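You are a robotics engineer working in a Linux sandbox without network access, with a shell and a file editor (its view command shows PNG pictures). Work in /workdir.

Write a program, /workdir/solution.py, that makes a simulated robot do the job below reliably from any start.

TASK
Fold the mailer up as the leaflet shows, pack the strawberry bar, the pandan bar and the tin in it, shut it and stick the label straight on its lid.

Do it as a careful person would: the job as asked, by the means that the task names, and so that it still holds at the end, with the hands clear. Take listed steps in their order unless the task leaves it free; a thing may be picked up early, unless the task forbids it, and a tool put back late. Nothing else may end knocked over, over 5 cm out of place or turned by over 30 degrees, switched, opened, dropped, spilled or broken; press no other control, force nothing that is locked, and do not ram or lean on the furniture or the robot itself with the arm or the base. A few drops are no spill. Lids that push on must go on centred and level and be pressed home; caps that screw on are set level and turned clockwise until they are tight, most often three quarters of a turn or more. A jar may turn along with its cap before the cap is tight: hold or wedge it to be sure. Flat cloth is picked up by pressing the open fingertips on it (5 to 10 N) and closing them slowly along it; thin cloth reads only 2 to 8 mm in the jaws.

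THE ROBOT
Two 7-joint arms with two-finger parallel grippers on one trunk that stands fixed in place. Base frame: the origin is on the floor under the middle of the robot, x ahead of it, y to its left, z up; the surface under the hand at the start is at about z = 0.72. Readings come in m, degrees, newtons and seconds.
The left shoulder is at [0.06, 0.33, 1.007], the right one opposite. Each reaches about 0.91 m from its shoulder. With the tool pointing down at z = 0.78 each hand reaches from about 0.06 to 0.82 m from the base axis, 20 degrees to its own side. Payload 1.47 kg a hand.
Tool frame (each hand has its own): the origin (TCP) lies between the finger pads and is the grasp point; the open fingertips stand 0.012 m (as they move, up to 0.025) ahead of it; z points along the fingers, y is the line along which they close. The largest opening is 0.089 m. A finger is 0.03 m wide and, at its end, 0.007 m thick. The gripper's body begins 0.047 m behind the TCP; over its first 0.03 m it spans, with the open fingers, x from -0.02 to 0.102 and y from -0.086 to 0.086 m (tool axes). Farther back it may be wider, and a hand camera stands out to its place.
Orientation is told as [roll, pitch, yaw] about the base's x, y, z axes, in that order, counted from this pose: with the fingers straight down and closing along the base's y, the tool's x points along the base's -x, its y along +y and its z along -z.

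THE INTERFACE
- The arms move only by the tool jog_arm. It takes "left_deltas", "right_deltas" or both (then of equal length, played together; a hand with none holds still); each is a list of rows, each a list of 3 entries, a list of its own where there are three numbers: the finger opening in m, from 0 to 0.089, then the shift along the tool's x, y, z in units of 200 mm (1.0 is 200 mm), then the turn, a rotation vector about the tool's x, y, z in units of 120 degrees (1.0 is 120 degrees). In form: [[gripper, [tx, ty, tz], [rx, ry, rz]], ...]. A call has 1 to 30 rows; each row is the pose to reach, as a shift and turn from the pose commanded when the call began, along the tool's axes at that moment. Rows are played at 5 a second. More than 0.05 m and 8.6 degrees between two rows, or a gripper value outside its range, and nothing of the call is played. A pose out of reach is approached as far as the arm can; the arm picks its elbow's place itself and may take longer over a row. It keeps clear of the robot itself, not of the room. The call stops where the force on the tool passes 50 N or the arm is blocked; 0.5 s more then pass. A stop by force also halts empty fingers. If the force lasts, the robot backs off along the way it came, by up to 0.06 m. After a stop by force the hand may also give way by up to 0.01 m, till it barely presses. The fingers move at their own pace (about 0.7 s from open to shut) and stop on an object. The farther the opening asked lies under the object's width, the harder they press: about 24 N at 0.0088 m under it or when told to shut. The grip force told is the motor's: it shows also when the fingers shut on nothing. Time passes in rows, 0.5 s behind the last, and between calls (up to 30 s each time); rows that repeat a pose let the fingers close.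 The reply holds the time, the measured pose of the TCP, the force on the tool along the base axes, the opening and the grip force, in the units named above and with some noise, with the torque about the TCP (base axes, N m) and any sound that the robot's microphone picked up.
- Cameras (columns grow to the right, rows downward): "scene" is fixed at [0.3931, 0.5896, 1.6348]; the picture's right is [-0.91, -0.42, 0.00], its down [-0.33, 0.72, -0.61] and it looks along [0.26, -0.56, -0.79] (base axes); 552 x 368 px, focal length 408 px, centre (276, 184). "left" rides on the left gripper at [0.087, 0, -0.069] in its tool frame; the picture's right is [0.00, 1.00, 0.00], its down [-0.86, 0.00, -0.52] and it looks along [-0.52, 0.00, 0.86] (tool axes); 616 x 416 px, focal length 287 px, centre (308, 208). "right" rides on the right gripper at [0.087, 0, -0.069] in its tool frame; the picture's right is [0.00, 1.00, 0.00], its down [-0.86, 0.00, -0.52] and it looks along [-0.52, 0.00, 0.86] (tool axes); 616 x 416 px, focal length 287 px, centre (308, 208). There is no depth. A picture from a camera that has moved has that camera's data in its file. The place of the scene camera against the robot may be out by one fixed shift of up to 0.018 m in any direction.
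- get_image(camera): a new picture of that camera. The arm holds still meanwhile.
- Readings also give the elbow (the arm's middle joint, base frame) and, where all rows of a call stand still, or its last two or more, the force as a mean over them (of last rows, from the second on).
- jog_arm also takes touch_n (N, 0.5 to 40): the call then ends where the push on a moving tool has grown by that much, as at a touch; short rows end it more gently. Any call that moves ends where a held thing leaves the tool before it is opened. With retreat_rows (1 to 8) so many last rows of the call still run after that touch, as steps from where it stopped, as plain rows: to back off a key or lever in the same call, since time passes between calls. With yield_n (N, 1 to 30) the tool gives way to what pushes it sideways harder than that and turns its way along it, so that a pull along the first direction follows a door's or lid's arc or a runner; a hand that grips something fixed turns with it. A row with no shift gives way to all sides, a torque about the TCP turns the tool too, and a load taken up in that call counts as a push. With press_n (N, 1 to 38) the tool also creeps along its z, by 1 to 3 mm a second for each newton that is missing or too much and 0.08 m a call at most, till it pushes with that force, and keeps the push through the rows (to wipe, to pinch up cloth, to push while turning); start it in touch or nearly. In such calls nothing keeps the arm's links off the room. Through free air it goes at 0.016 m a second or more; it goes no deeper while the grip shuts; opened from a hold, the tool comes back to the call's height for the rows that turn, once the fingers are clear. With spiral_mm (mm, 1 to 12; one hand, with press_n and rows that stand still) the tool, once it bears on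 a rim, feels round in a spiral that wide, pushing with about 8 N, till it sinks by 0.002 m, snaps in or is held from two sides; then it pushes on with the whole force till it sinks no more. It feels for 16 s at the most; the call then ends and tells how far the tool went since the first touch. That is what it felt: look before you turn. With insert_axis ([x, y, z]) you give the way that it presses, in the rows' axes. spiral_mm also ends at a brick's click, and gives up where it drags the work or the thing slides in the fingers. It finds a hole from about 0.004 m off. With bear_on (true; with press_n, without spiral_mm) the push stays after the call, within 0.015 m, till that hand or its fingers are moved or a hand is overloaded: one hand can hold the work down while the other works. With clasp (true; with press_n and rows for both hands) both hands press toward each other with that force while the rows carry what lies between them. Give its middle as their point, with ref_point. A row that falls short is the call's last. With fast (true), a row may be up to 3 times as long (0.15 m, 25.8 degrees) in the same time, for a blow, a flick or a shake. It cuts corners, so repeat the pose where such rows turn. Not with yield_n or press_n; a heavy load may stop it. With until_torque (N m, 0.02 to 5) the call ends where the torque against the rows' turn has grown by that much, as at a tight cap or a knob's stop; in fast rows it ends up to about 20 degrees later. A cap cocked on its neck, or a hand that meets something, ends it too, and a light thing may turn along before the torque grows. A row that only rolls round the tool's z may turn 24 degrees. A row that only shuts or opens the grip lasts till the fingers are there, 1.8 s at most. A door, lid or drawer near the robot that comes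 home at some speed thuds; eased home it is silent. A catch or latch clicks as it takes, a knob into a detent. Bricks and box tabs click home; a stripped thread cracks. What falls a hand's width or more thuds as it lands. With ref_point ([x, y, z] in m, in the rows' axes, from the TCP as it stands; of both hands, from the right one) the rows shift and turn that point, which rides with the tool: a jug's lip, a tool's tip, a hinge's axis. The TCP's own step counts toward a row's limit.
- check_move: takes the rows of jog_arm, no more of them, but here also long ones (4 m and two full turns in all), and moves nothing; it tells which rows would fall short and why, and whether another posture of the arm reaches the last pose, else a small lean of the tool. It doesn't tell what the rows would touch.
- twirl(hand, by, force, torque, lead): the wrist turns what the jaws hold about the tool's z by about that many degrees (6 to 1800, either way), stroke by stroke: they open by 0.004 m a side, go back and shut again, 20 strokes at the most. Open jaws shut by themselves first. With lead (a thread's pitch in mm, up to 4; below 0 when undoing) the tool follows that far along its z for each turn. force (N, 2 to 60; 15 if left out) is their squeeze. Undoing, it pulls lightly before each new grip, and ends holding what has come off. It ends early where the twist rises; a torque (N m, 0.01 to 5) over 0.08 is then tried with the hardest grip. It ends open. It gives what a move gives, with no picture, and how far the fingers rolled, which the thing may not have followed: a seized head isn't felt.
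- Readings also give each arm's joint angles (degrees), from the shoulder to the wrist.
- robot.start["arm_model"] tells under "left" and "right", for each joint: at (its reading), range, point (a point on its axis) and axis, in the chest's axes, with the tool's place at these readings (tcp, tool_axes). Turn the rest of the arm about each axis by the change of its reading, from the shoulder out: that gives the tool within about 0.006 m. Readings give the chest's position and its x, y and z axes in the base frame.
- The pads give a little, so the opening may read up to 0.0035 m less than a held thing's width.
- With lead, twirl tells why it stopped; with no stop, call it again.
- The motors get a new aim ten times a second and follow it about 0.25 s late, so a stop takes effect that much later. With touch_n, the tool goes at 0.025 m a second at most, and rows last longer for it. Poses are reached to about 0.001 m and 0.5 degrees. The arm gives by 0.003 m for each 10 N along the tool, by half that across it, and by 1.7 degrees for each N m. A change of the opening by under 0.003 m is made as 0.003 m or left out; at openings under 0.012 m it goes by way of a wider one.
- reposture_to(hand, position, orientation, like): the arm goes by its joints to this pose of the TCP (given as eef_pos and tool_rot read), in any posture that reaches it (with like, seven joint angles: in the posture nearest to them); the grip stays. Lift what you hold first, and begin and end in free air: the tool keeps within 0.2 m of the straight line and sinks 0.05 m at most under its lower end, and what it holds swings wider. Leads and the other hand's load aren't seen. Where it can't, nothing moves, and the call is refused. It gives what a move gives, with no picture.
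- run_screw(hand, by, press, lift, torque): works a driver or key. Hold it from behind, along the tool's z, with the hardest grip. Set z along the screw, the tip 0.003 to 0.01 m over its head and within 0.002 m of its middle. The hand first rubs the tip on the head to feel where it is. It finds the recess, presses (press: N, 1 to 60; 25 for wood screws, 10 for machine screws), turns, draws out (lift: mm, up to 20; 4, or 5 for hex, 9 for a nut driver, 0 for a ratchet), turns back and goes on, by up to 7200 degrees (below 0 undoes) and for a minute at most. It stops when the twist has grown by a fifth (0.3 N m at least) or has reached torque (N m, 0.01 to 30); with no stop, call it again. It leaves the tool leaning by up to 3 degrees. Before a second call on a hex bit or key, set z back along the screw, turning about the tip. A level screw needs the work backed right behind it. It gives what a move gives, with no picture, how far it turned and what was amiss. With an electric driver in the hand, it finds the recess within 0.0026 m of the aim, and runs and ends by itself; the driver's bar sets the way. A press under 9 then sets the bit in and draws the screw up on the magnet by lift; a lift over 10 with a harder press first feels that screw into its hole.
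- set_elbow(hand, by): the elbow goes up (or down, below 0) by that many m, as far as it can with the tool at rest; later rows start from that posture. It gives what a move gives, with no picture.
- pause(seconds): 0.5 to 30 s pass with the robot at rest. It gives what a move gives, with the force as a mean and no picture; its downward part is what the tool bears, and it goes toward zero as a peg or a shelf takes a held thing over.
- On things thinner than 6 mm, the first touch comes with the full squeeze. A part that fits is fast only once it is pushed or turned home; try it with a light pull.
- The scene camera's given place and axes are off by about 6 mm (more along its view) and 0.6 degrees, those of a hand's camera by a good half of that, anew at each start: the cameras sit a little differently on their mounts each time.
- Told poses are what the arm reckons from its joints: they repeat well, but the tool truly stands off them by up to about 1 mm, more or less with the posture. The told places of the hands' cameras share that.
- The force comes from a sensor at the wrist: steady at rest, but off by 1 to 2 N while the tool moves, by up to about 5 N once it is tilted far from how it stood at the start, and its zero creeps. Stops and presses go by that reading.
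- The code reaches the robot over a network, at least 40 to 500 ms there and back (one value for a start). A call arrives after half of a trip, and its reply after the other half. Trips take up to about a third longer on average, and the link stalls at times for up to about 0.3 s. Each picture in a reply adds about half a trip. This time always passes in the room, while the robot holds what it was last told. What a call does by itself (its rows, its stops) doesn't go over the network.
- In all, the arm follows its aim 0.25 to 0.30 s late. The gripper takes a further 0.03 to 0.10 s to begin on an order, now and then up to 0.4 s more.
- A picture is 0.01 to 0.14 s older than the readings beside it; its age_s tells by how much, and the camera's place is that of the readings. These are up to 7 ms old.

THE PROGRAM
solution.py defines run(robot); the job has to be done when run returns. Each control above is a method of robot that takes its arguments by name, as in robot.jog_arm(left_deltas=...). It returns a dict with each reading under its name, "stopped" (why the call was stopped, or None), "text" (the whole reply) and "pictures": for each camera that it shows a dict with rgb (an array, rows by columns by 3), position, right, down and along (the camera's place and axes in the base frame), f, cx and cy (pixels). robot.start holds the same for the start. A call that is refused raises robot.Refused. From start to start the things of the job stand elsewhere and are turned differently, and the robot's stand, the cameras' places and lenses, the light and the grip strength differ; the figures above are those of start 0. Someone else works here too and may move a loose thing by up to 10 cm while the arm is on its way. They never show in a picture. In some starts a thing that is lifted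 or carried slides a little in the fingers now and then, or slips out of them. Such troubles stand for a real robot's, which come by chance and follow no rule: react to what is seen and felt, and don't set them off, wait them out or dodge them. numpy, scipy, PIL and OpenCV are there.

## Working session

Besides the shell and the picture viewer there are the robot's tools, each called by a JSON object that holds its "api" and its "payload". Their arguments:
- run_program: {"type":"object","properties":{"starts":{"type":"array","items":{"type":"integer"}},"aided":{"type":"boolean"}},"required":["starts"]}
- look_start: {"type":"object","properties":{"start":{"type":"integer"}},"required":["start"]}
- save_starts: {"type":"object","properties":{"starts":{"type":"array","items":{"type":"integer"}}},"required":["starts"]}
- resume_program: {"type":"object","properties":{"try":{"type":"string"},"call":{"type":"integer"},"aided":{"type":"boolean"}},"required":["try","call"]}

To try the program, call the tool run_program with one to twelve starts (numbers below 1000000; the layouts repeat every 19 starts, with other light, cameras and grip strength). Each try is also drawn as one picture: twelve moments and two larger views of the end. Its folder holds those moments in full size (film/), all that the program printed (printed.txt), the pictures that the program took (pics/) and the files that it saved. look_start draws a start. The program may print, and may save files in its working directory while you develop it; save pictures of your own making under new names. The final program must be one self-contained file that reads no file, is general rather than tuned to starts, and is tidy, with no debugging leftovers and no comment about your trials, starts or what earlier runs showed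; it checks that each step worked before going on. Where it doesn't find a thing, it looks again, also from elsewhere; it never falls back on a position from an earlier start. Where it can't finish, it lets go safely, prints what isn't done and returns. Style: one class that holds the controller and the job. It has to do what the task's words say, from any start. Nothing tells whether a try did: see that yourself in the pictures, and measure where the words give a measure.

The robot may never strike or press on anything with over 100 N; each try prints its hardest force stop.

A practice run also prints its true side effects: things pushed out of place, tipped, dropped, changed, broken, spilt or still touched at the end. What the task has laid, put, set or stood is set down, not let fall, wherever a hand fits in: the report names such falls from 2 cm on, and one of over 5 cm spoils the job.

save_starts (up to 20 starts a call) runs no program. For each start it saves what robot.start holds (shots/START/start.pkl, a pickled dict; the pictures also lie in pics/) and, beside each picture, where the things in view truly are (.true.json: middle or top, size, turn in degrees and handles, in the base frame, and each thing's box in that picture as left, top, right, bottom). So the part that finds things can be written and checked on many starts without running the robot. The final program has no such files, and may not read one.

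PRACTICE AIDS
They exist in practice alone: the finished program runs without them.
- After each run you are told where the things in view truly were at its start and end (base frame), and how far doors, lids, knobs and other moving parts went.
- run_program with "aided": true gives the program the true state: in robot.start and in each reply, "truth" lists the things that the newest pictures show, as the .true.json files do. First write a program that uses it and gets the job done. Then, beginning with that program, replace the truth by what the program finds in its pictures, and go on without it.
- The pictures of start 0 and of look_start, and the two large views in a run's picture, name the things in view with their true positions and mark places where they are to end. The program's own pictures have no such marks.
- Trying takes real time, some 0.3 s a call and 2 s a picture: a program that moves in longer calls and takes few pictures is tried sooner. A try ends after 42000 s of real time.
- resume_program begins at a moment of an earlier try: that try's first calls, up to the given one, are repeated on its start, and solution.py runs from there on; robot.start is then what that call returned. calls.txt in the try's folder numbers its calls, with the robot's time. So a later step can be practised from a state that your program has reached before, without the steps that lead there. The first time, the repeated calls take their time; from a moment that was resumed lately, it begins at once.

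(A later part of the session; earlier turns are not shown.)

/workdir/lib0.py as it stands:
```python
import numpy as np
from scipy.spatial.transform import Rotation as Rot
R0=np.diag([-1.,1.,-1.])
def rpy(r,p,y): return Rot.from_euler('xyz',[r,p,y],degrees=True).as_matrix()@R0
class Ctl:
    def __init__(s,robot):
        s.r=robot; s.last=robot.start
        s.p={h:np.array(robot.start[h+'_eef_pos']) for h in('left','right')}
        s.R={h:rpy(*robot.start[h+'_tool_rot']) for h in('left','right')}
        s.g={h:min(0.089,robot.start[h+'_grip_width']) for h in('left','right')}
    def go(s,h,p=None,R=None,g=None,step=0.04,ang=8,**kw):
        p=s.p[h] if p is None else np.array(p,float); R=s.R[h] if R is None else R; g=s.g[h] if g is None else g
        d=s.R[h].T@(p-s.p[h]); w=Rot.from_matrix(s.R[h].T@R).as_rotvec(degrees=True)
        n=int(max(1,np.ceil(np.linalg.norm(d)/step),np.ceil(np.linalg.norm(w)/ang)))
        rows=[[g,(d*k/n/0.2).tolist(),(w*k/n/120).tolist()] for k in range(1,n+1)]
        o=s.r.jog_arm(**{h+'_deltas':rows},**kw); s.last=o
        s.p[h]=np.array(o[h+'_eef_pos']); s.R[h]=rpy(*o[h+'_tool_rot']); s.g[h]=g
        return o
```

{"api": "run_program", "payload": {"starts": [0], "aided": true}}

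```text
start 0: the program ran to its end; ended at 13 s after 11 calls; force stops 0; side effects: none; picture: runs/002_start0/film.png
truly, at the start (base frame, m): mailer middle [0.498, 0.005, 0.721], turned -72.0 degrees; strawberry bar middle [0.67, -0.221, 0.735], turned -121.0 degrees; mailer inside top [0.501, 0.007, 0.723], turned -72.0 degrees; pandan bar middle [0.735, -0.257, 0.735], turned -118.0 degrees; tin middle [0.65, -0.333, 0.738], turned -119.0 degrees; label middle [0.713, 0.31, 0.795], turned -79.0 degrees; sample board middle [0.678, -0.271, 0.723], turned -119.0 degrees; mailer right inner wall middle [0.563, -0.197, 0.721], turned to 0.0 degrees (shut 90.0, open 0.0); mailer right wall top middle [0.55, -0.158, 0.721], turned to 0.0 degrees (shut 90.0, open 0.0); mailer left outer wall middle [0.457, 0.13, 0.721], turned to -0.0 degrees (shut 90.0, open 0.0); mailer left wall top middle [0.445, 0.169, 0.721], turned to 0.0 degrees (shut 90.0, open 0.0); mailer left front ear middle [0.374, 0.087, 0.721], turned to -0.0 degrees (shut 90.0, open 0.0); mailer left inner wall middle [0.433, 0.207, 0.721], turned to 0.0 degrees (shut 90.0, open 0.0); mailer left back ear middle [0.55, 0.143, 0.721], turned to 0.0 degrees (shut 90.0, open 0.0); mailer right outer wall middle [0.538, -0.119, 0.721], turned to -0.0 degrees (shut 90.0, open 0.0); mailer right front ear middle [0.445, -0.133, 0.721], turned to -0.0 degrees (shut 90.0, open 0.0)
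truly, at the end (base frame, m): mailer middle [0.498, 0.005, 0.721], turned -72.0 degrees; strawberry bar middle [0.67, -0.221, 0.735], turned -121.0 degrees; mailer inside top [0.501, 0.007, 0.723], turned -72.0 degrees; pandan bar middle [0.735, -0.257, 0.735], turned -118.0 degrees; tin middle [0.65, -0.333, 0.738], turned -119.0 degrees; label middle [0.713, 0.31, 0.795], turned -79.0 degrees; mailer back wall middle [0.587, 0.034, 0.721], turned to -0.0 degrees (shut 90.0, open 0.0); mailer left outer wall middle [0.457, 0.13, 0.721], turned to -0.0 degrees (shut 90.0, open 0.0); mailer left back ear middle [0.55, 0.143, 0.721], turned to 0.0 degrees (shut 90.0, open 0.0); mailer front wall middle [0.408, -0.023, 0.721], turned to -0.0 degrees (shut 90.0, open 0.0); sample board middle [0.678, -0.271, 0.723], turned -119.0 degrees; mailer right inner wall middle [0.563, -0.197, 0.721], turned to 0.0 degrees (shut 90.0, open 0.0); mailer left front ear middle [0.374, 0.087, 0.721], turned to -0.0 degrees (shut 90.0, open 0.0); mailer left wall top middle [0.445, 0.169, 0.721], turned to 0.0 degrees (shut 90.0, open 0.0); mailer right wall top middle [0.55, -0.158, 0.721], turned to 0.0 degrees (shut 90.0, open 0.0); mailer left inner wall middle [0.433, 0.207, 0.721], turned to 0.0 degrees (shut 90.0, open 0.0)
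truly, parts that move: mailer right inner wall turns from 90 (shut) to 0 (open) degrees: 0 at the start, 0 to 0 on the way, 0 at the end; mailer right wall top turns from 90 (shut) to 0 (open) degrees: 0 at the start, 0 to 0 on the way, 0 at the end; mailer left outer wall turns from 90 (shut) to 0 (open) degrees: -0 at the start, -0 to -0 on the way, -0 at the end; mailer left wall top turns from 90 (shut) to 0 (open) degrees: 0 at the start, 0 to 0 on the way, 0 at the end; mailer left front ear turns from 90 (shut) to 0 (open) degrees: -0 at the start, -0 to -0 on the way, -0 at the end; mailer left inner wall turns from 90 (shut) to 0 (open) degrees: 0 at the start, 0 to 0 on the way, 0 at the end; mailer left back ear turns from 90 (shut) to 0 (open) degrees: 0 at the start, 0 to 0 on the way, 0 at the end; mailer right outer wall turns from 90 (shut) to 0 (open) degrees: -0 at the start, -0 to -0 on the way, -0 at the end
30.0, -360.0]
chest position: [0.0002, 0.0, 1.007]
chest axes: [[1.0, 0.0, 0.0], [0.0, 1.0, 0.0], [0.0, 0.0, 1.0]]
time_s: 6.6
left_eef_pos: [0.5999, 0.3097, 0.8805]
left_tool_rot: [-0.1, -0.2, 0.1]
left_contact_force: [-0.1, 0.2, 0.1]
left_wrist_torque: [-0.03, -0.01, 0.0]
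left_grip_width: 0.0887
left_finger_force: 0.1
left_joint angles: [-5.5, 18.5, 8.4, 108.2, -3.2, 53.3, -175.5]
left_elbow: [0.2022, 0.3359, 1.268]
right_eef_pos: [0.5571, -0.3389, 0.9949]
right_tool_rot: [-0.4, -0.2, 0.0]
right_contact_force: [0.0, -0.1, 0.1]
right_wrist_torque: [0.01, -0.01, 0.01]
right_grip_width: 0.0887
right_finger_force: 0.0
right_joint angles: [105.1, -37.7, -86.7, 105.1, -38.8, 80.0, -152.9]
right_elbow: [0.1569, -0.4871, 1.2409]
left joints allow a turn about the tool's z of: [0.0, -360.0]
chest position: [0.0002, -0.0001, 1.007]
chest axes: [[1.0, 0.0001, 0.0], [-0.0001, 1.0, 0.0], [0.0, 0.0, 1.0]]
time_s: 9.0
left_eef_pos: [0.5494, 0.3107, 0.7997]
left_tool_rot: [0.2, -49.6, -0.4]
left_contact_force: [-0.2, -0.1, -0.3]
left_wrist_torque: [0.05, -0.05, 0.0]
left_grip_width: 0.0887
left_finger_force: 0.0
left_joint angles: [37.4, 32.6, -37.2, 153.4, -11.3, -51.2, -155.5]
left_elbow: [0.2331, 0.2381, 1.231]
right_eef_pos: [0.5572, -0.3388, 0.9948]
right_tool_rot: [-0.4, -0.3, 0.0]
right_contact_force: [0.3, -0.3, 0.1]
right_wrist_torque: [0.05, 0.04, 0.01]
right_grip_width: 0.0887
right_finger_force: 0.1
right_joint angles: [105.1, -37.7, -86.7, 105.1, -38.8, 80.0, -152.9]
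right_elbow: [0.1569, -0.4871, 1.2409]
left joints allow a turn about the tool's z of: [110.0, -360.0]
chest position: [0.0003, -0.0001, 1.007]
chest axes: [[1.0, 0.0, -0.0001], [0.0, 1.0, 0.0], [0.0001, 0.0, 1.0]]
time_s: 12.2
left_eef_pos: [0.5003, 0.05, 1.0011]
left_tool_rot: [-0.1, 19.7, 0.1]
left_contact_force: [0.2, 0.4, 0.4]
left_wrist_torque: [-0.05, 0.01, 0.01]
left_grip_width: 0.0887
left_finger_force: 0.0
left_joint angles: [166.1, -39.2, -116.1, 76.8, -20.2, 97.9, -132.1]
left_elbow: [0.269, 0.3331, 1.2191]
right_eef_pos: [0.5571, -0.3391, 0.9949]
right_tool_rot: [-0.4, -0.3, 0.0]
right_contact_force: [0.2, -0.5, 0.0]
right_wrist_torque: [0.08, 0.03, 0.0]
right_grip_width: 0.0887
right_finger_force: 0.1
right_joint angles: [105.1, -37.7, -86.7, 105.1, -38.8, 80.0, -152.9]
right_elbow: [0.1569, -0.4871, 1.2409]
left joints allow a turn about the tool's z of: [60.0, -310.0]
chest position: [0.0002, -0.0001, 1.007]
chest axes: [[1.0, -0.0001, 0.0], [0.0001, 1.0, 0.0], [0.0, 0.0, 1.0]]
```

```bash
cd /workdir; ls runs/002_start0 runs/002_start0/*/; cat runs/002_start0/calls.txt; head -60 runs/002_start0/printed.txt | cut -c1-400
```

```text
runs/002_start0:
calls.txt
film
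film.png
pics
printed.txt
solution.py

runs/002_start0/film/:
00_0s.png
01_0s.png
02_7s.png
03_7s.png
04_7s.png
05_12s.png
06_12s.png
07_13s.png
08_13s.png
09_13s.png
10_13s.png
11_13s.png

runs/002_start0/pics/:
000_left.json
000_left.png
000_right.json
000_right.png
000_scene.json
000_scene.png
002_left.json
002_left.png
004_left.json
004_left.png
007_left.json
007_left.png
009_left.json
009_left.png
012_left.json
012_left.png
013_scene.json
013_scene.png
1 2.4 s jog_arm
2 2.6 s get_image
3 4.2 s jog_arm
4 4.4 s get_image
5 6.6 s jog_arm
6 6.8 s get_image
7 9.0 s jog_arm
8 9.2 s get_image
9 12.2 s jog_arm
10 12.4 s get_image
11 12.8 s get_image
[{'name': 'mailer', 'centre': [0.498, 0.005, 0.721], 'size': [0.186, 0.113, 0.003], 'yaw': -72.0, 'tilt': 0, 'foot_top_z': [0.72, 0.723]}, {'name': 'strawberry bar', 'centre': [0.67, -0.221, 0.735], 'size': [0.099, 0.042, 0.018], 'yaw': -121.0, 'tilt': 0, 'foot_top_z': [0.726, 0.744]}, {'name': 'mailer inside', 'top': [0.501, 0.007, 0.723], 'size': [0.142, 0.086], 'yaw': -72.0}, {'name': 'pandan b
time_s: 2.4
left_eef_pos: [0.7203, 0.2504, 0.9794]
left_tool_rot: [0.2, -35.0, -0.1]
left_contact_force: [0.1, -0.1, -0.4]
left_wrist_torque: [0.07, -0.02, 0.02]
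left_grip_width: 0.0887
left_finger_force: 0.1
left_joint angles: [24.2, 18.0, -18.0, 107.6, 1.0, 20.5, -172.1]
left_elbow: [0.193, 0.2879, 1.2702]
right_eef_pos: [0.5573, -0.339, 0.9948]
right_tool_rot: [-0.4, -0.3, 0.0]
right_contact_force: [-0.1, -0.4, 0.1]
right_wrist_torque: [0.05, -0.01, 0.0]
right_grip_width: 0.0887
right_finger_force: 0.1
right_joint angles: [105.1, -37.7, -86.7, 105.1, -38.8, 80.0, -152.9]
right_elbow: [0.1569, -0.4871, 1.2409]
left joints allow a turn about the tool's z of: [40.0, -360.0]
chest position: [0.0003, -0.0001, 1.007]
chest axes: [[1.0, 0.0, 0.0], [0.0, 1.0, 0.0], [0.0, 0.0, 1.0]]
dict_keys(['stopped', 'text', 'time_s', 'left_eef_pos', 'left_tool_rot', 'left_contact_force', 'left_wrist_torque', 'left_grip_width', 'left_finger_force', 'left_joint angles', 'left_elbow', 'right_eef_pos', 'right_tool_rot', 'right_contact_force', 'right_wrist_torque', 'right_grip_width', 'right_finger_force', 'right_joint angles', 'right_elbow', "left joints allow a turn about the tool's z of", 
taken
time_s: 4.2
left_eef_pos: [0.7998, 0.2499, 0.9302]
left_tool_rot: [-0.1, -35.0, 0.1]
left_contact_force: [-0.2, -0.2, -0.4]
left_wrist_torque: [0.05, -0.06, 0.02]
left_grip_width: 0.0887
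left_finger_force: 0.0
left_joint angles: [7.1, 35.5, -0.8, 88.1, -9.0, 21.8, -166.0]
left_elbow: [0.271, 0.3041, 1.215]
right_eef_pos: [0.5572, -0.339, 0.9948]
right_tool_rot: [-0.4, -0.3, 0.0]
right_contact_force: [-0.2, -0.2, 0.1]
right_wrist_torque: [0.03, -0.03, 0.0]
right_grip_width: 0.0887
right_finger_force: 0.1
right_joint angles: [105.1, -37.7, -86.7, 105.1, -38.8, 80.0, -152.9]
right_elbow: [0.1569, -0.4871, 1.2409]
left joints allow a turn about the tool's z of: [30.0, -360.0]
chest position: [0.0002, 0.0, 1.007]
chest axes: [[1.0, 0.0, 0.0], [0.0, 1.0, 0.0], [0.0, 0.0, 1.0]]
time_s: 6.6
left_eef_pos: [0.5999, 0.3097, 0.8805]
left_tool_rot: [-0.1, -0.2, 0.1]
left_contact_force: [-0.1, 0.2, 0.1]
left_wrist_torque: [-0.03, -0.01, 0.0]
left_grip_width: 0.0887
left_finger_force: 0.1
left_joint angles: [-5.5, 18.5, 8.4, 108.2, -3.2, 53.3, -175.5]
left_elbow: [0.2022, 0.3359, 1.268]
right_eef_pos: [0.5571, -0.3389, 0.9949]
right_tool_rot: [-0.4, -0.2, 0.0]
right_contact_force: [0.0, -0.1, 0.1]
right_wrist_torque: [0.01, -0.01, 0.01]
right_grip_width: 0.0887
right_finger_force: 0.0
right_joint angles: [105.1, -37.7, -86.7, 105.1, -38.8, 80.0, -152.9]
right_elbow: [0.1569, -0.4871, 1.2409]
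```

View /workdir/runs/002_start0/film.png

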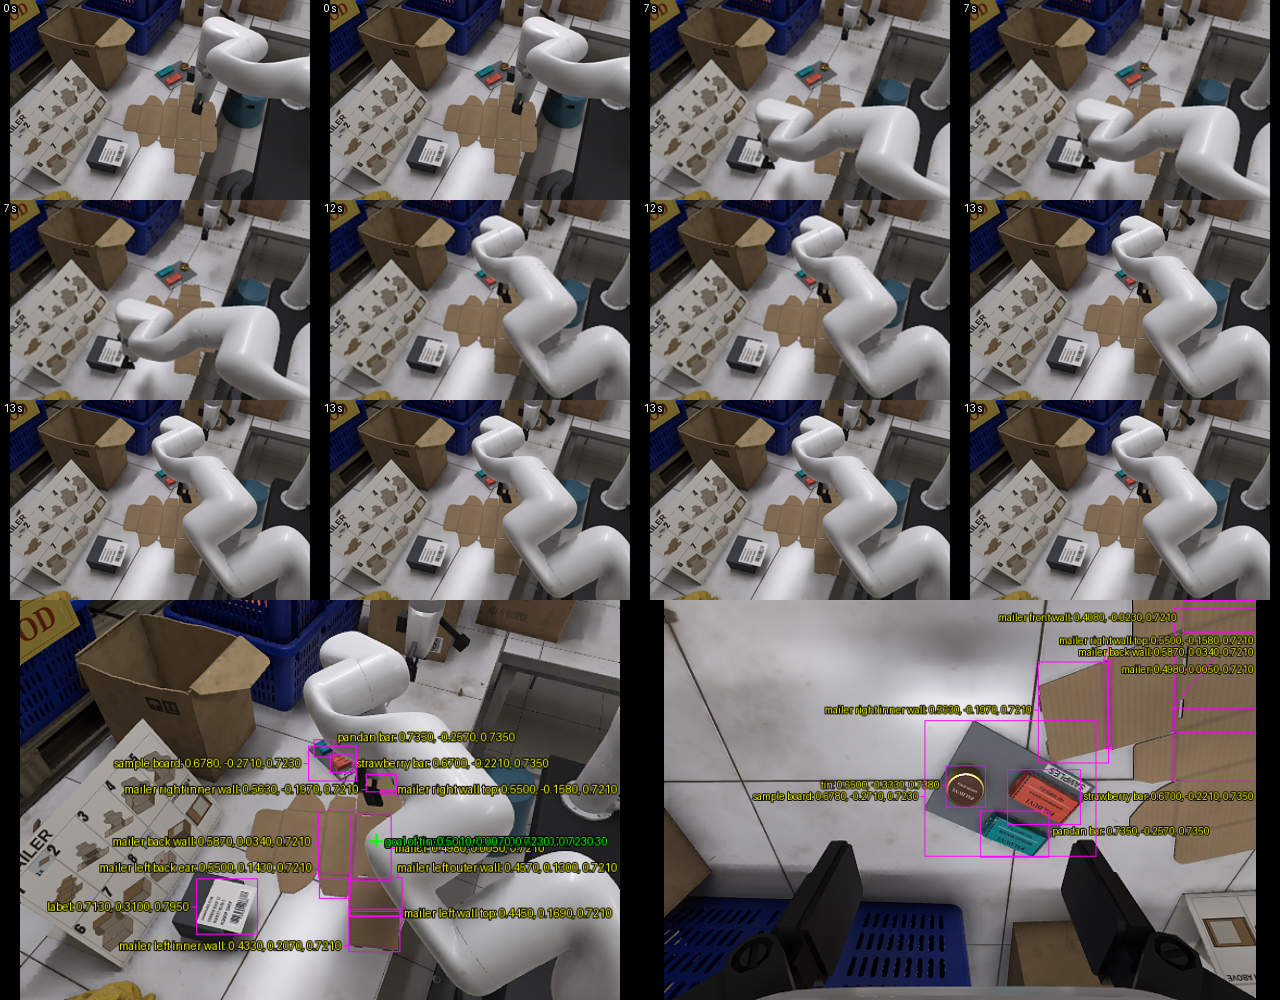

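```bash
cd /workdir; cat > up.py <<'E'
import sys
from PIL import Image
# usage: up.py out scale cols rot files...
out=sys.argv[1]; sc=float(sys.argv[2]); cols=int(sys.argv[3]); rot=int(sys.argv[4]); fs=sys.argv[5:]
from PIL import ImageDraw
ims=[Image.open(f).convert('RGB').rotate(rot,expand=True) for f in fs]
ims=[i.resize((int(i.width*sc),int(i.height*sc)),Image.LANCZOS) for i in ims]
w=max(i.width for i in ims); h=max(i.height for i in ims)
W=Image.new('RGB',(w*min(cols,len(ims)),h*((len(ims)+cols-1)//cols)))
for j,i in enumerate(ims):
    ImageDraw.Draw(i).text((3,3),fs[j].split('/')[-1],fill=(255,255,0))
    W.paste(i,(w*(j%cols),h*(j//cols)))
W.save(out)
E
P=runs/002_start0/pics; python3 up.py v/a.png 3 1 180 $P/002_left.png; python3 up.py v/b.png 3 1 180 $P/004_left.png; python3 up.py v/c.png 1.5 2 180 $P/007_left.png $P/009_left.png $P/012_left.png
```

```text
(no output)
```

View /workdir/v/a.png

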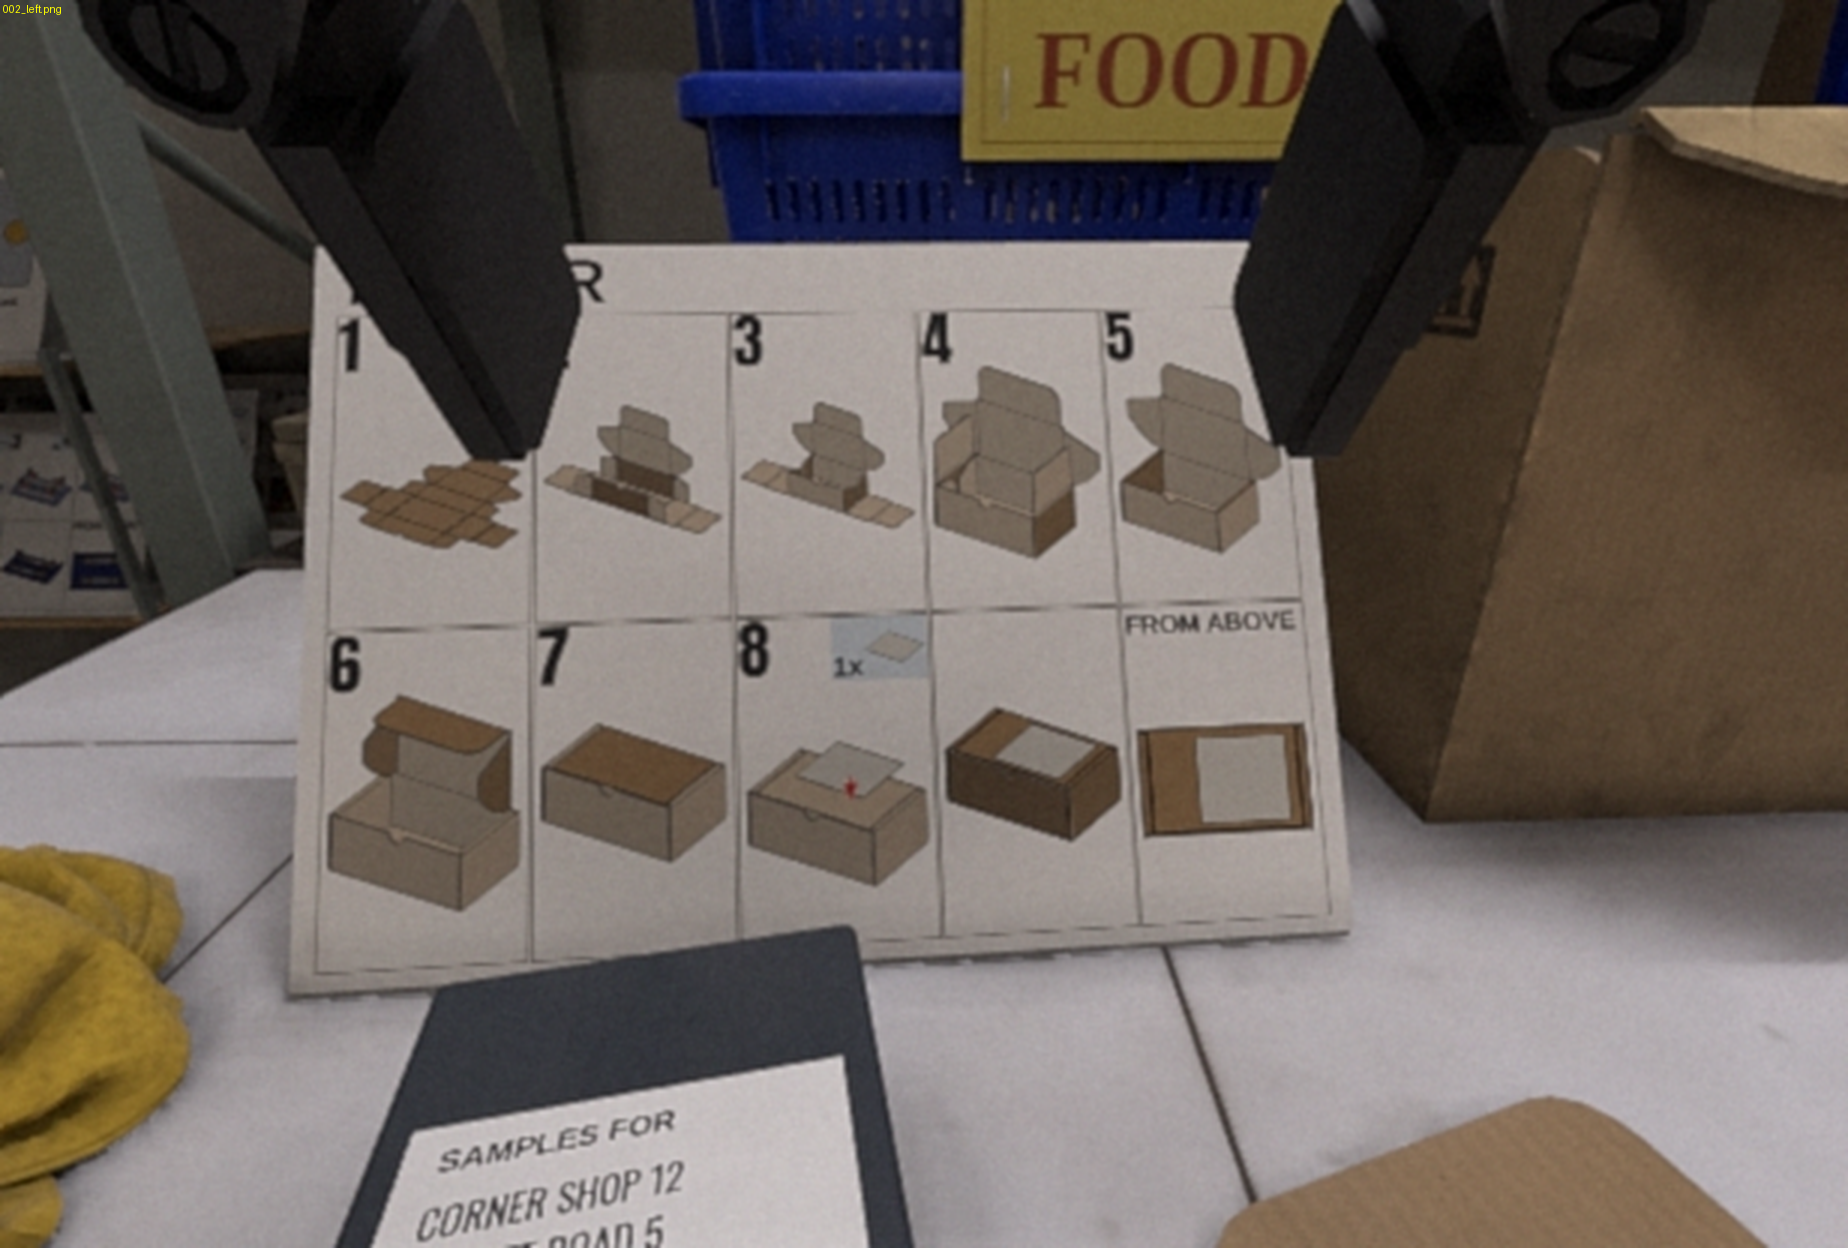

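View /workdir/v/b.png

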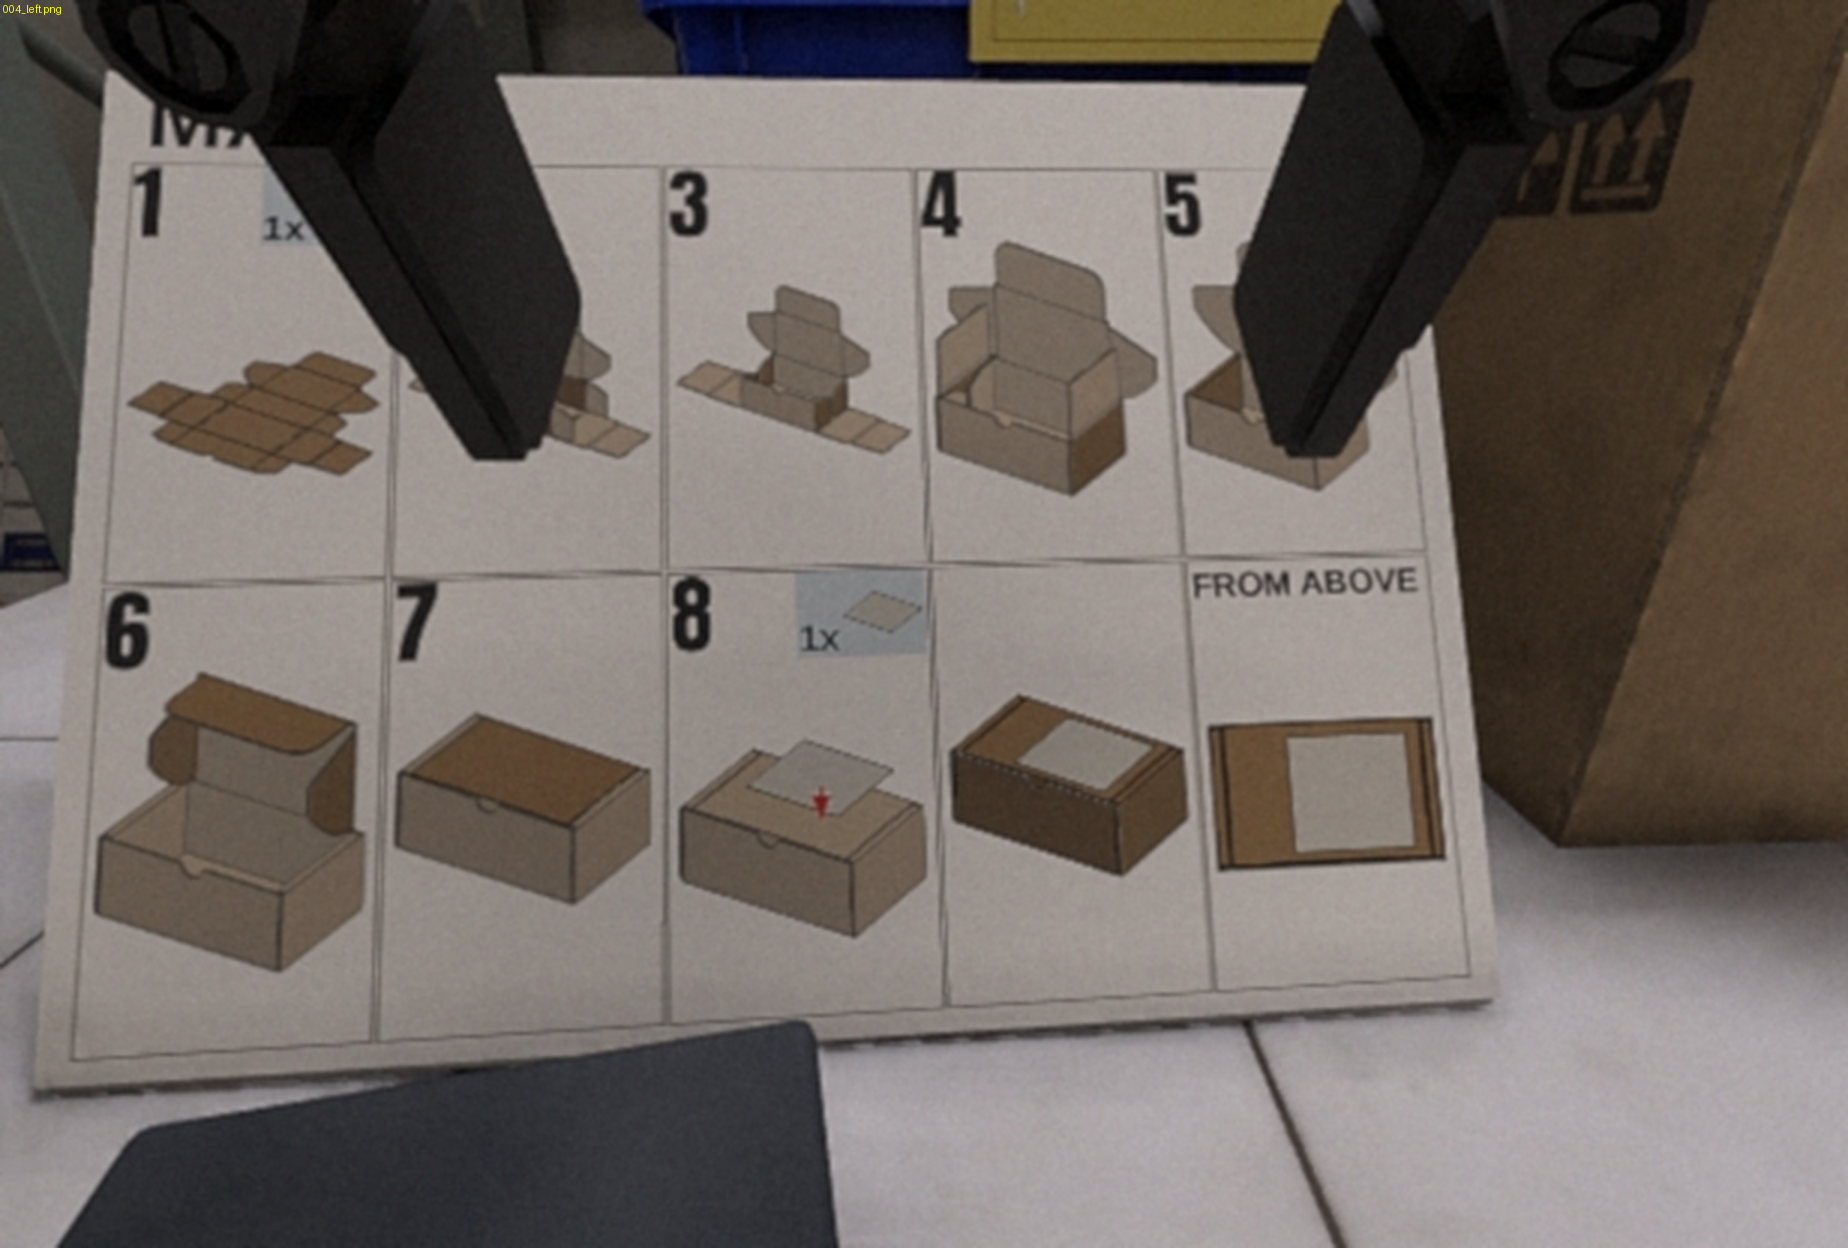

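View /workdir/v/c.png

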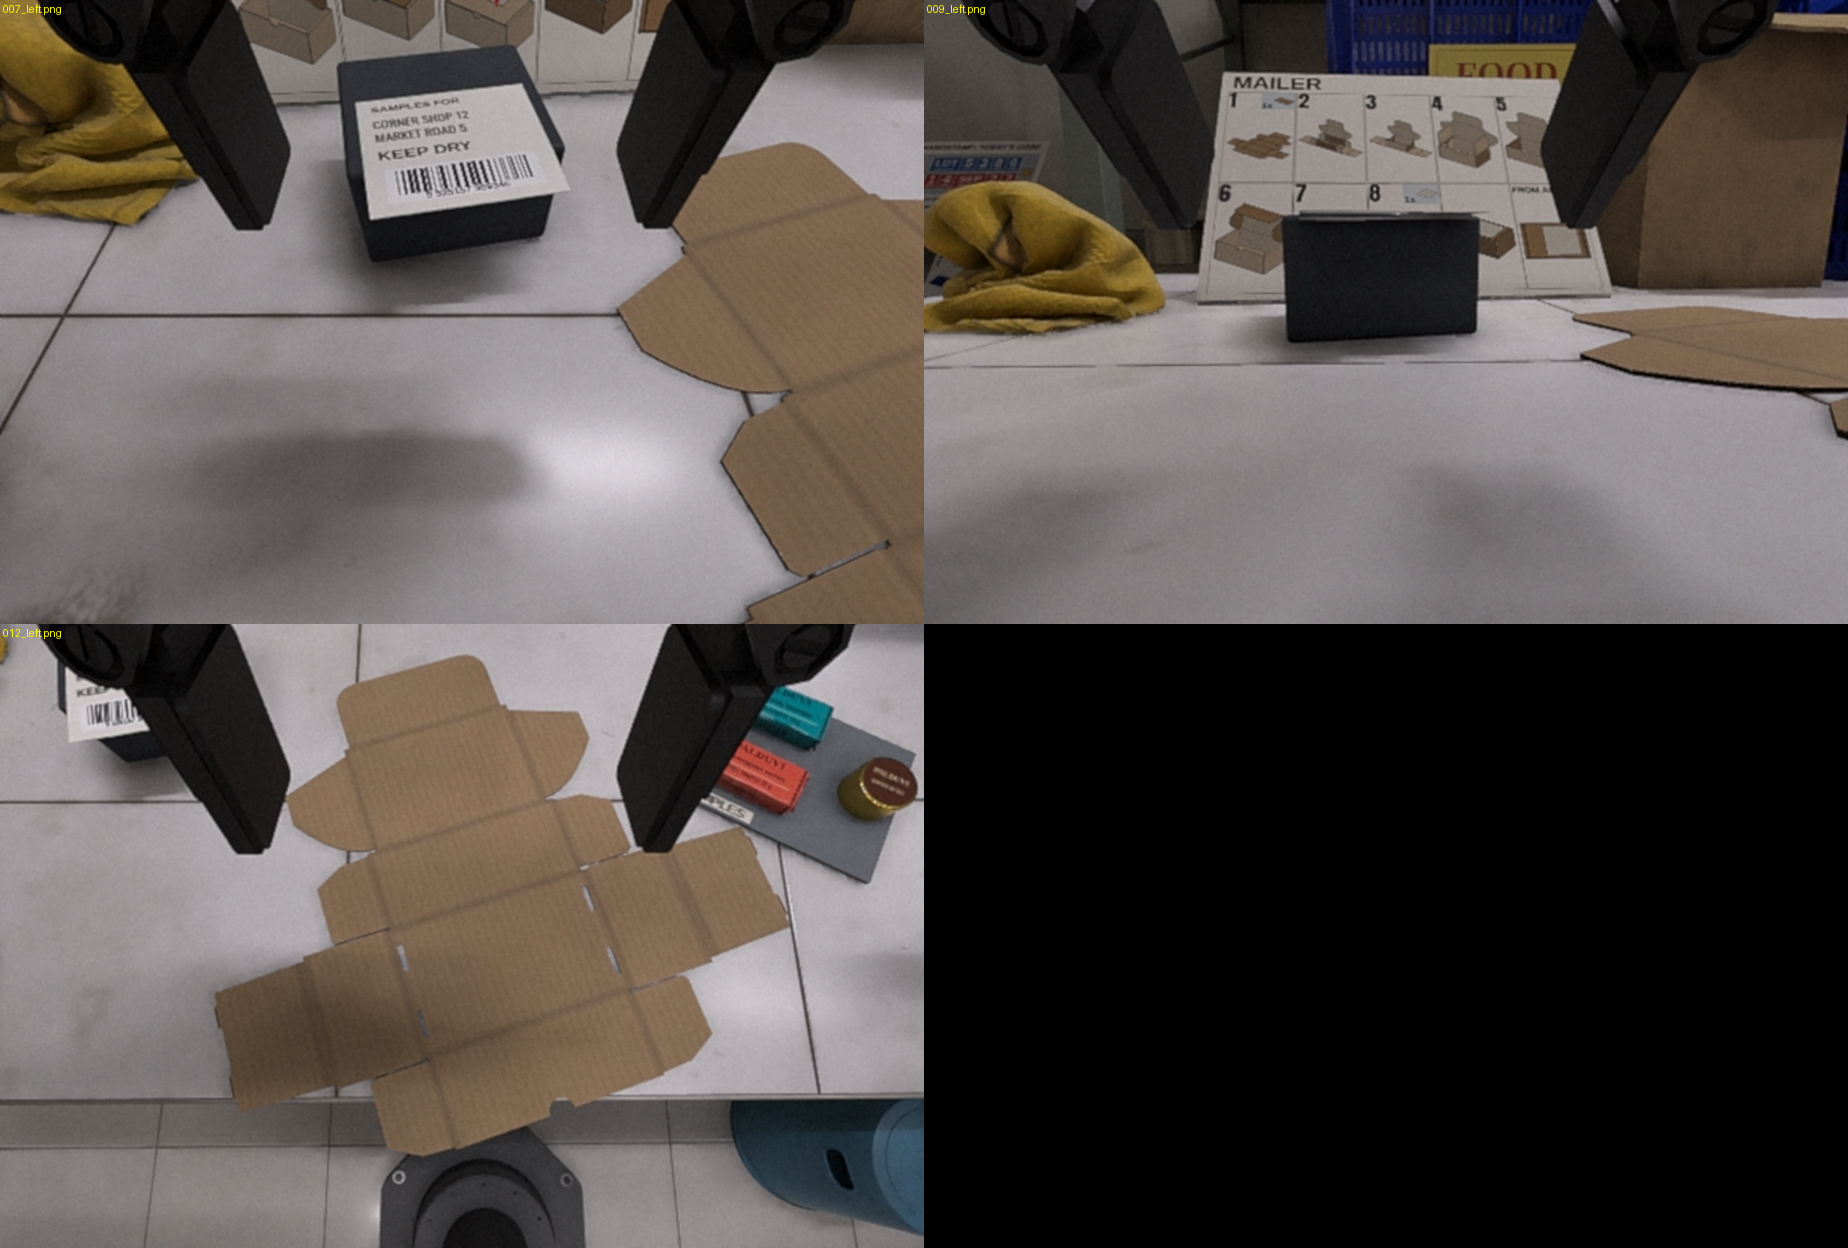

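```bash
cd /workdir; pip list 2>/dev/null | head -40; which gcc g++ cc; cat lib0.py > solution.py; cat >> solution.py <<'E'
def run(robot):
    c=Ctl(robot)
    c.go('right',[0.5,-0.12,0.95],rpy(0,0,0))
    # left camera looking along -y, level
    Rl=rpy(0,0,-90); Rl=Rot.from_rotvec([-59,0,0],degrees=True).as_matrix()@Rl
    c.go('left',[0.5,0.2,1.05],rpy(0,0,-45))
    o=c.go('left',[0.5,0.10,1.04],Rl); print(o['left_eef_pos'],o['left_tool_rot'],o['stopped'])
    robot.get_image(camera='left')
    c.go('right',g=0.0)
    robot.get_image(camera='left')
    c.go('right',R=rpy(0,0,90))
    robot.get_image(camera='left')
    c.go('right',g=0.089)
    robot.get_image(camera='left')
    robot.get_image(camera='scene')
    c.go('right',[0.415,0.0,0.9],rpy(0,30,0)) if False else None
    c.go('right',[0.5,-0.35,1.0],rpy(0,0,0))
    c.go('left',[0.5,0.2,1.05],rpy(0,0,-45))
    for p in ([0.40,0.06,0.93],[0.52,0.06,0.90],[0.37,0.2,0.85],[0.37,0.06,0.83]):
        c.go('left',p,rpy(0,31,0)); robot.get_image(camera='left')
E
```

```text
which: no gcc in (/usr/local/sbin:/usr/local/bin:/usr/sbin:/usr/bin:/sbin:/bin)
which: no g++ in (/usr/local/sbin:/usr/local/bin:/usr/sbin:/usr/bin:/sbin:/bin)
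which: no cc in (/usr/local/sbin:/usr/local/bin:/usr/sbin:/usr/bin:/sbin:/bin)
```

{"api": "run_program", "payload": {"starts": [8]}}

```text
start 8: the program ran to its end; ended at 28 s after 21 calls; force stops 0; side effects: none; picture: runs/003_start8/film.png
truly, at the start (base frame, m): mailer middle [0.415, 0.062, 0.721], turned -90.0 degrees; strawberry bar middle [0.591, -0.286, 0.735], turned 170.0 degrees; mailer inside top [0.419, 0.062, 0.723], turned -90.0 degrees; pandan bar middle [0.58, -0.359, 0.735], turned 173.0 degrees; tin middle [0.479, -0.305, 0.738], turned 172.0 degrees; label middle [0.549, 0.342, 0.795], turned -88.0 degrees; mailer left back ear middle [0.508, 0.177, 0.721], turned to 0.0 degrees (shut 90.0, open 0.0); mailer left lid wing middle [0.601, 0.171, 0.721], turned to 0.0 degrees (shut 90.0, open 0.0); mailer back wall middle [0.509, 0.061, 0.721], turned to -0.0 degrees (shut 90.0, open 0.0); mailer left outer wall middle [0.415, 0.193, 0.721], turned to -0.0 degrees (shut 90.0, open 0.0); mailer left wall top middle [0.416, 0.234, 0.721], turned to 0.0 degrees (shut 90.0, open 0.0); mailer lid middle [0.601, 0.061, 0.721], turned to -0.0 degrees (shut 90.0, open 0.0); label feeder middle [0.586, 0.343, 0.757], turned -88.0 degrees; mailer left inner wall middle [0.416, 0.274, 0.721], turned to 0.0 degrees (shut 90.0, open 0.0); mailer left front ear middle [0.323, 0.178, 0.721], turned to -0.0 degrees (shut 90.0, open 0.0); mailer tuck flap middle [0.69, 0.06, 0.721], turned to -0.0 degrees (shut 90.0, open 0.0)
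truly, at the end (base frame, m): mailer middle [0.415, 0.062, 0.721], turned -90.0 degrees; strawberry bar middle [0.591, -0.286, 0.735], turned 170.0 degrees; mailer inside top [0.419, 0.062, 0.723], turned -90.0 degrees; pandan bar middle [0.58, -0.359, 0.735], turned 173.0 degrees; tin middle [0.479, -0.305, 0.738], turned 172.0 degrees; label middle [0.549, 0.342, 0.795], turned -88.0 degrees; mailer front wall middle [0.321, 0.062, 0.721], turned to 0.0 degrees (shut 90.0, open 0.0); mailer right front ear middle [0.321, -0.053, 0.721], turned to -0.0 degrees (shut 90.0, open 0.0); mailer left front ear middle [0.323, 0.178, 0.721], turned to -0.0 degrees (shut 90.0, open 0.0); mailer right outer wall middle [0.414, -0.069, 0.721], turned to -0.0 degrees (shut 90.0, open 0.0); mailer back wall middle [0.509, 0.061, 0.721], turned to -0.0 degrees (shut 90.0, open 0.0); mailer left outer wall middle [0.415, 0.193, 0.721], turned to -0.0 degrees (shut 90.0, open 0.0); mailer right wall top middle [0.414, -0.11, 0.721], turned to 0.0 degrees (shut 90.0, open 0.0); mailer right back ear middle [0.507, -0.054, 0.721], turned to 0.0 degrees (shut 90.0, open 0.0); mailer left wall top middle [0.416, 0.234, 0.721], turned to 0.0 degrees (shut 90.0, open 0.0); mailer left back ear middle [0.508, 0.177, 0.721], turned to 0.0 degrees (shut 90.0, open 0.0)
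truly, parts that move: mailer left back ear turns from 90 (shut) to 0 (open) degrees: 0 at the start, 0 to 0 on the way, 0 at the end; mailer left lid wing turns from 90 (shut) to 0 (open) degrees: 0 at the start, 0 to 0 on the way, 0 at the end; mailer back wall turns from 90 (shut) to 0 (open) degrees: -0 at the start, -0 to -0 on the way, -0 at the end; mailer left outer wall turns from 90 (shut) to 0 (open) degrees: -0 at the start, -0 to -0 on the way, -0 at the end; mailer left wall top turns from 90 (shut) to 0 (open) degrees: 0 at the start, 0 to 0 on the way, 0 at the end; mailer lid turns from 90 (shut) to 0 (open) degrees: -0 at the start, -0 to -0 on the way, -0 at the end; mailer left inner wall turns from 90 (shut) to 0 (open) degrees: 0 at the start, 0 to 0 on the way, 0 at the end; mailer left front ear turns from 90 (shut) to 0 (open) degrees: -0 at the start, -0 to -0 on the way, -0 at the end
[0.4994, 0.1458, 1.0449] [-7.2, -31.0, -65.1] None
```

```bash
cd /workdir; P=runs/003_start8/pics; ls $P; python3 up.py v/a.png 1.3 2 180 $(ls $P/*left.png | tail -n +2 | head -4);  python3 up.py v/b.png 1.3 2 180 $(ls $P/*left.png | tail -n 4)
```

```text
000_left.json
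000_left.png
000_right.json
000_right.png
000_scene.json
000_scene.png
005_left.json
005_left.png
007_left.json
007_left.png
010_left.json
010_left.png
012_left.json
012_left.png
013_scene.json
013_scene.png
018_left.json
018_left.png
020_left.json
020_left.png
022_left.json
022_left.png
025_left.json
025_left.png
```

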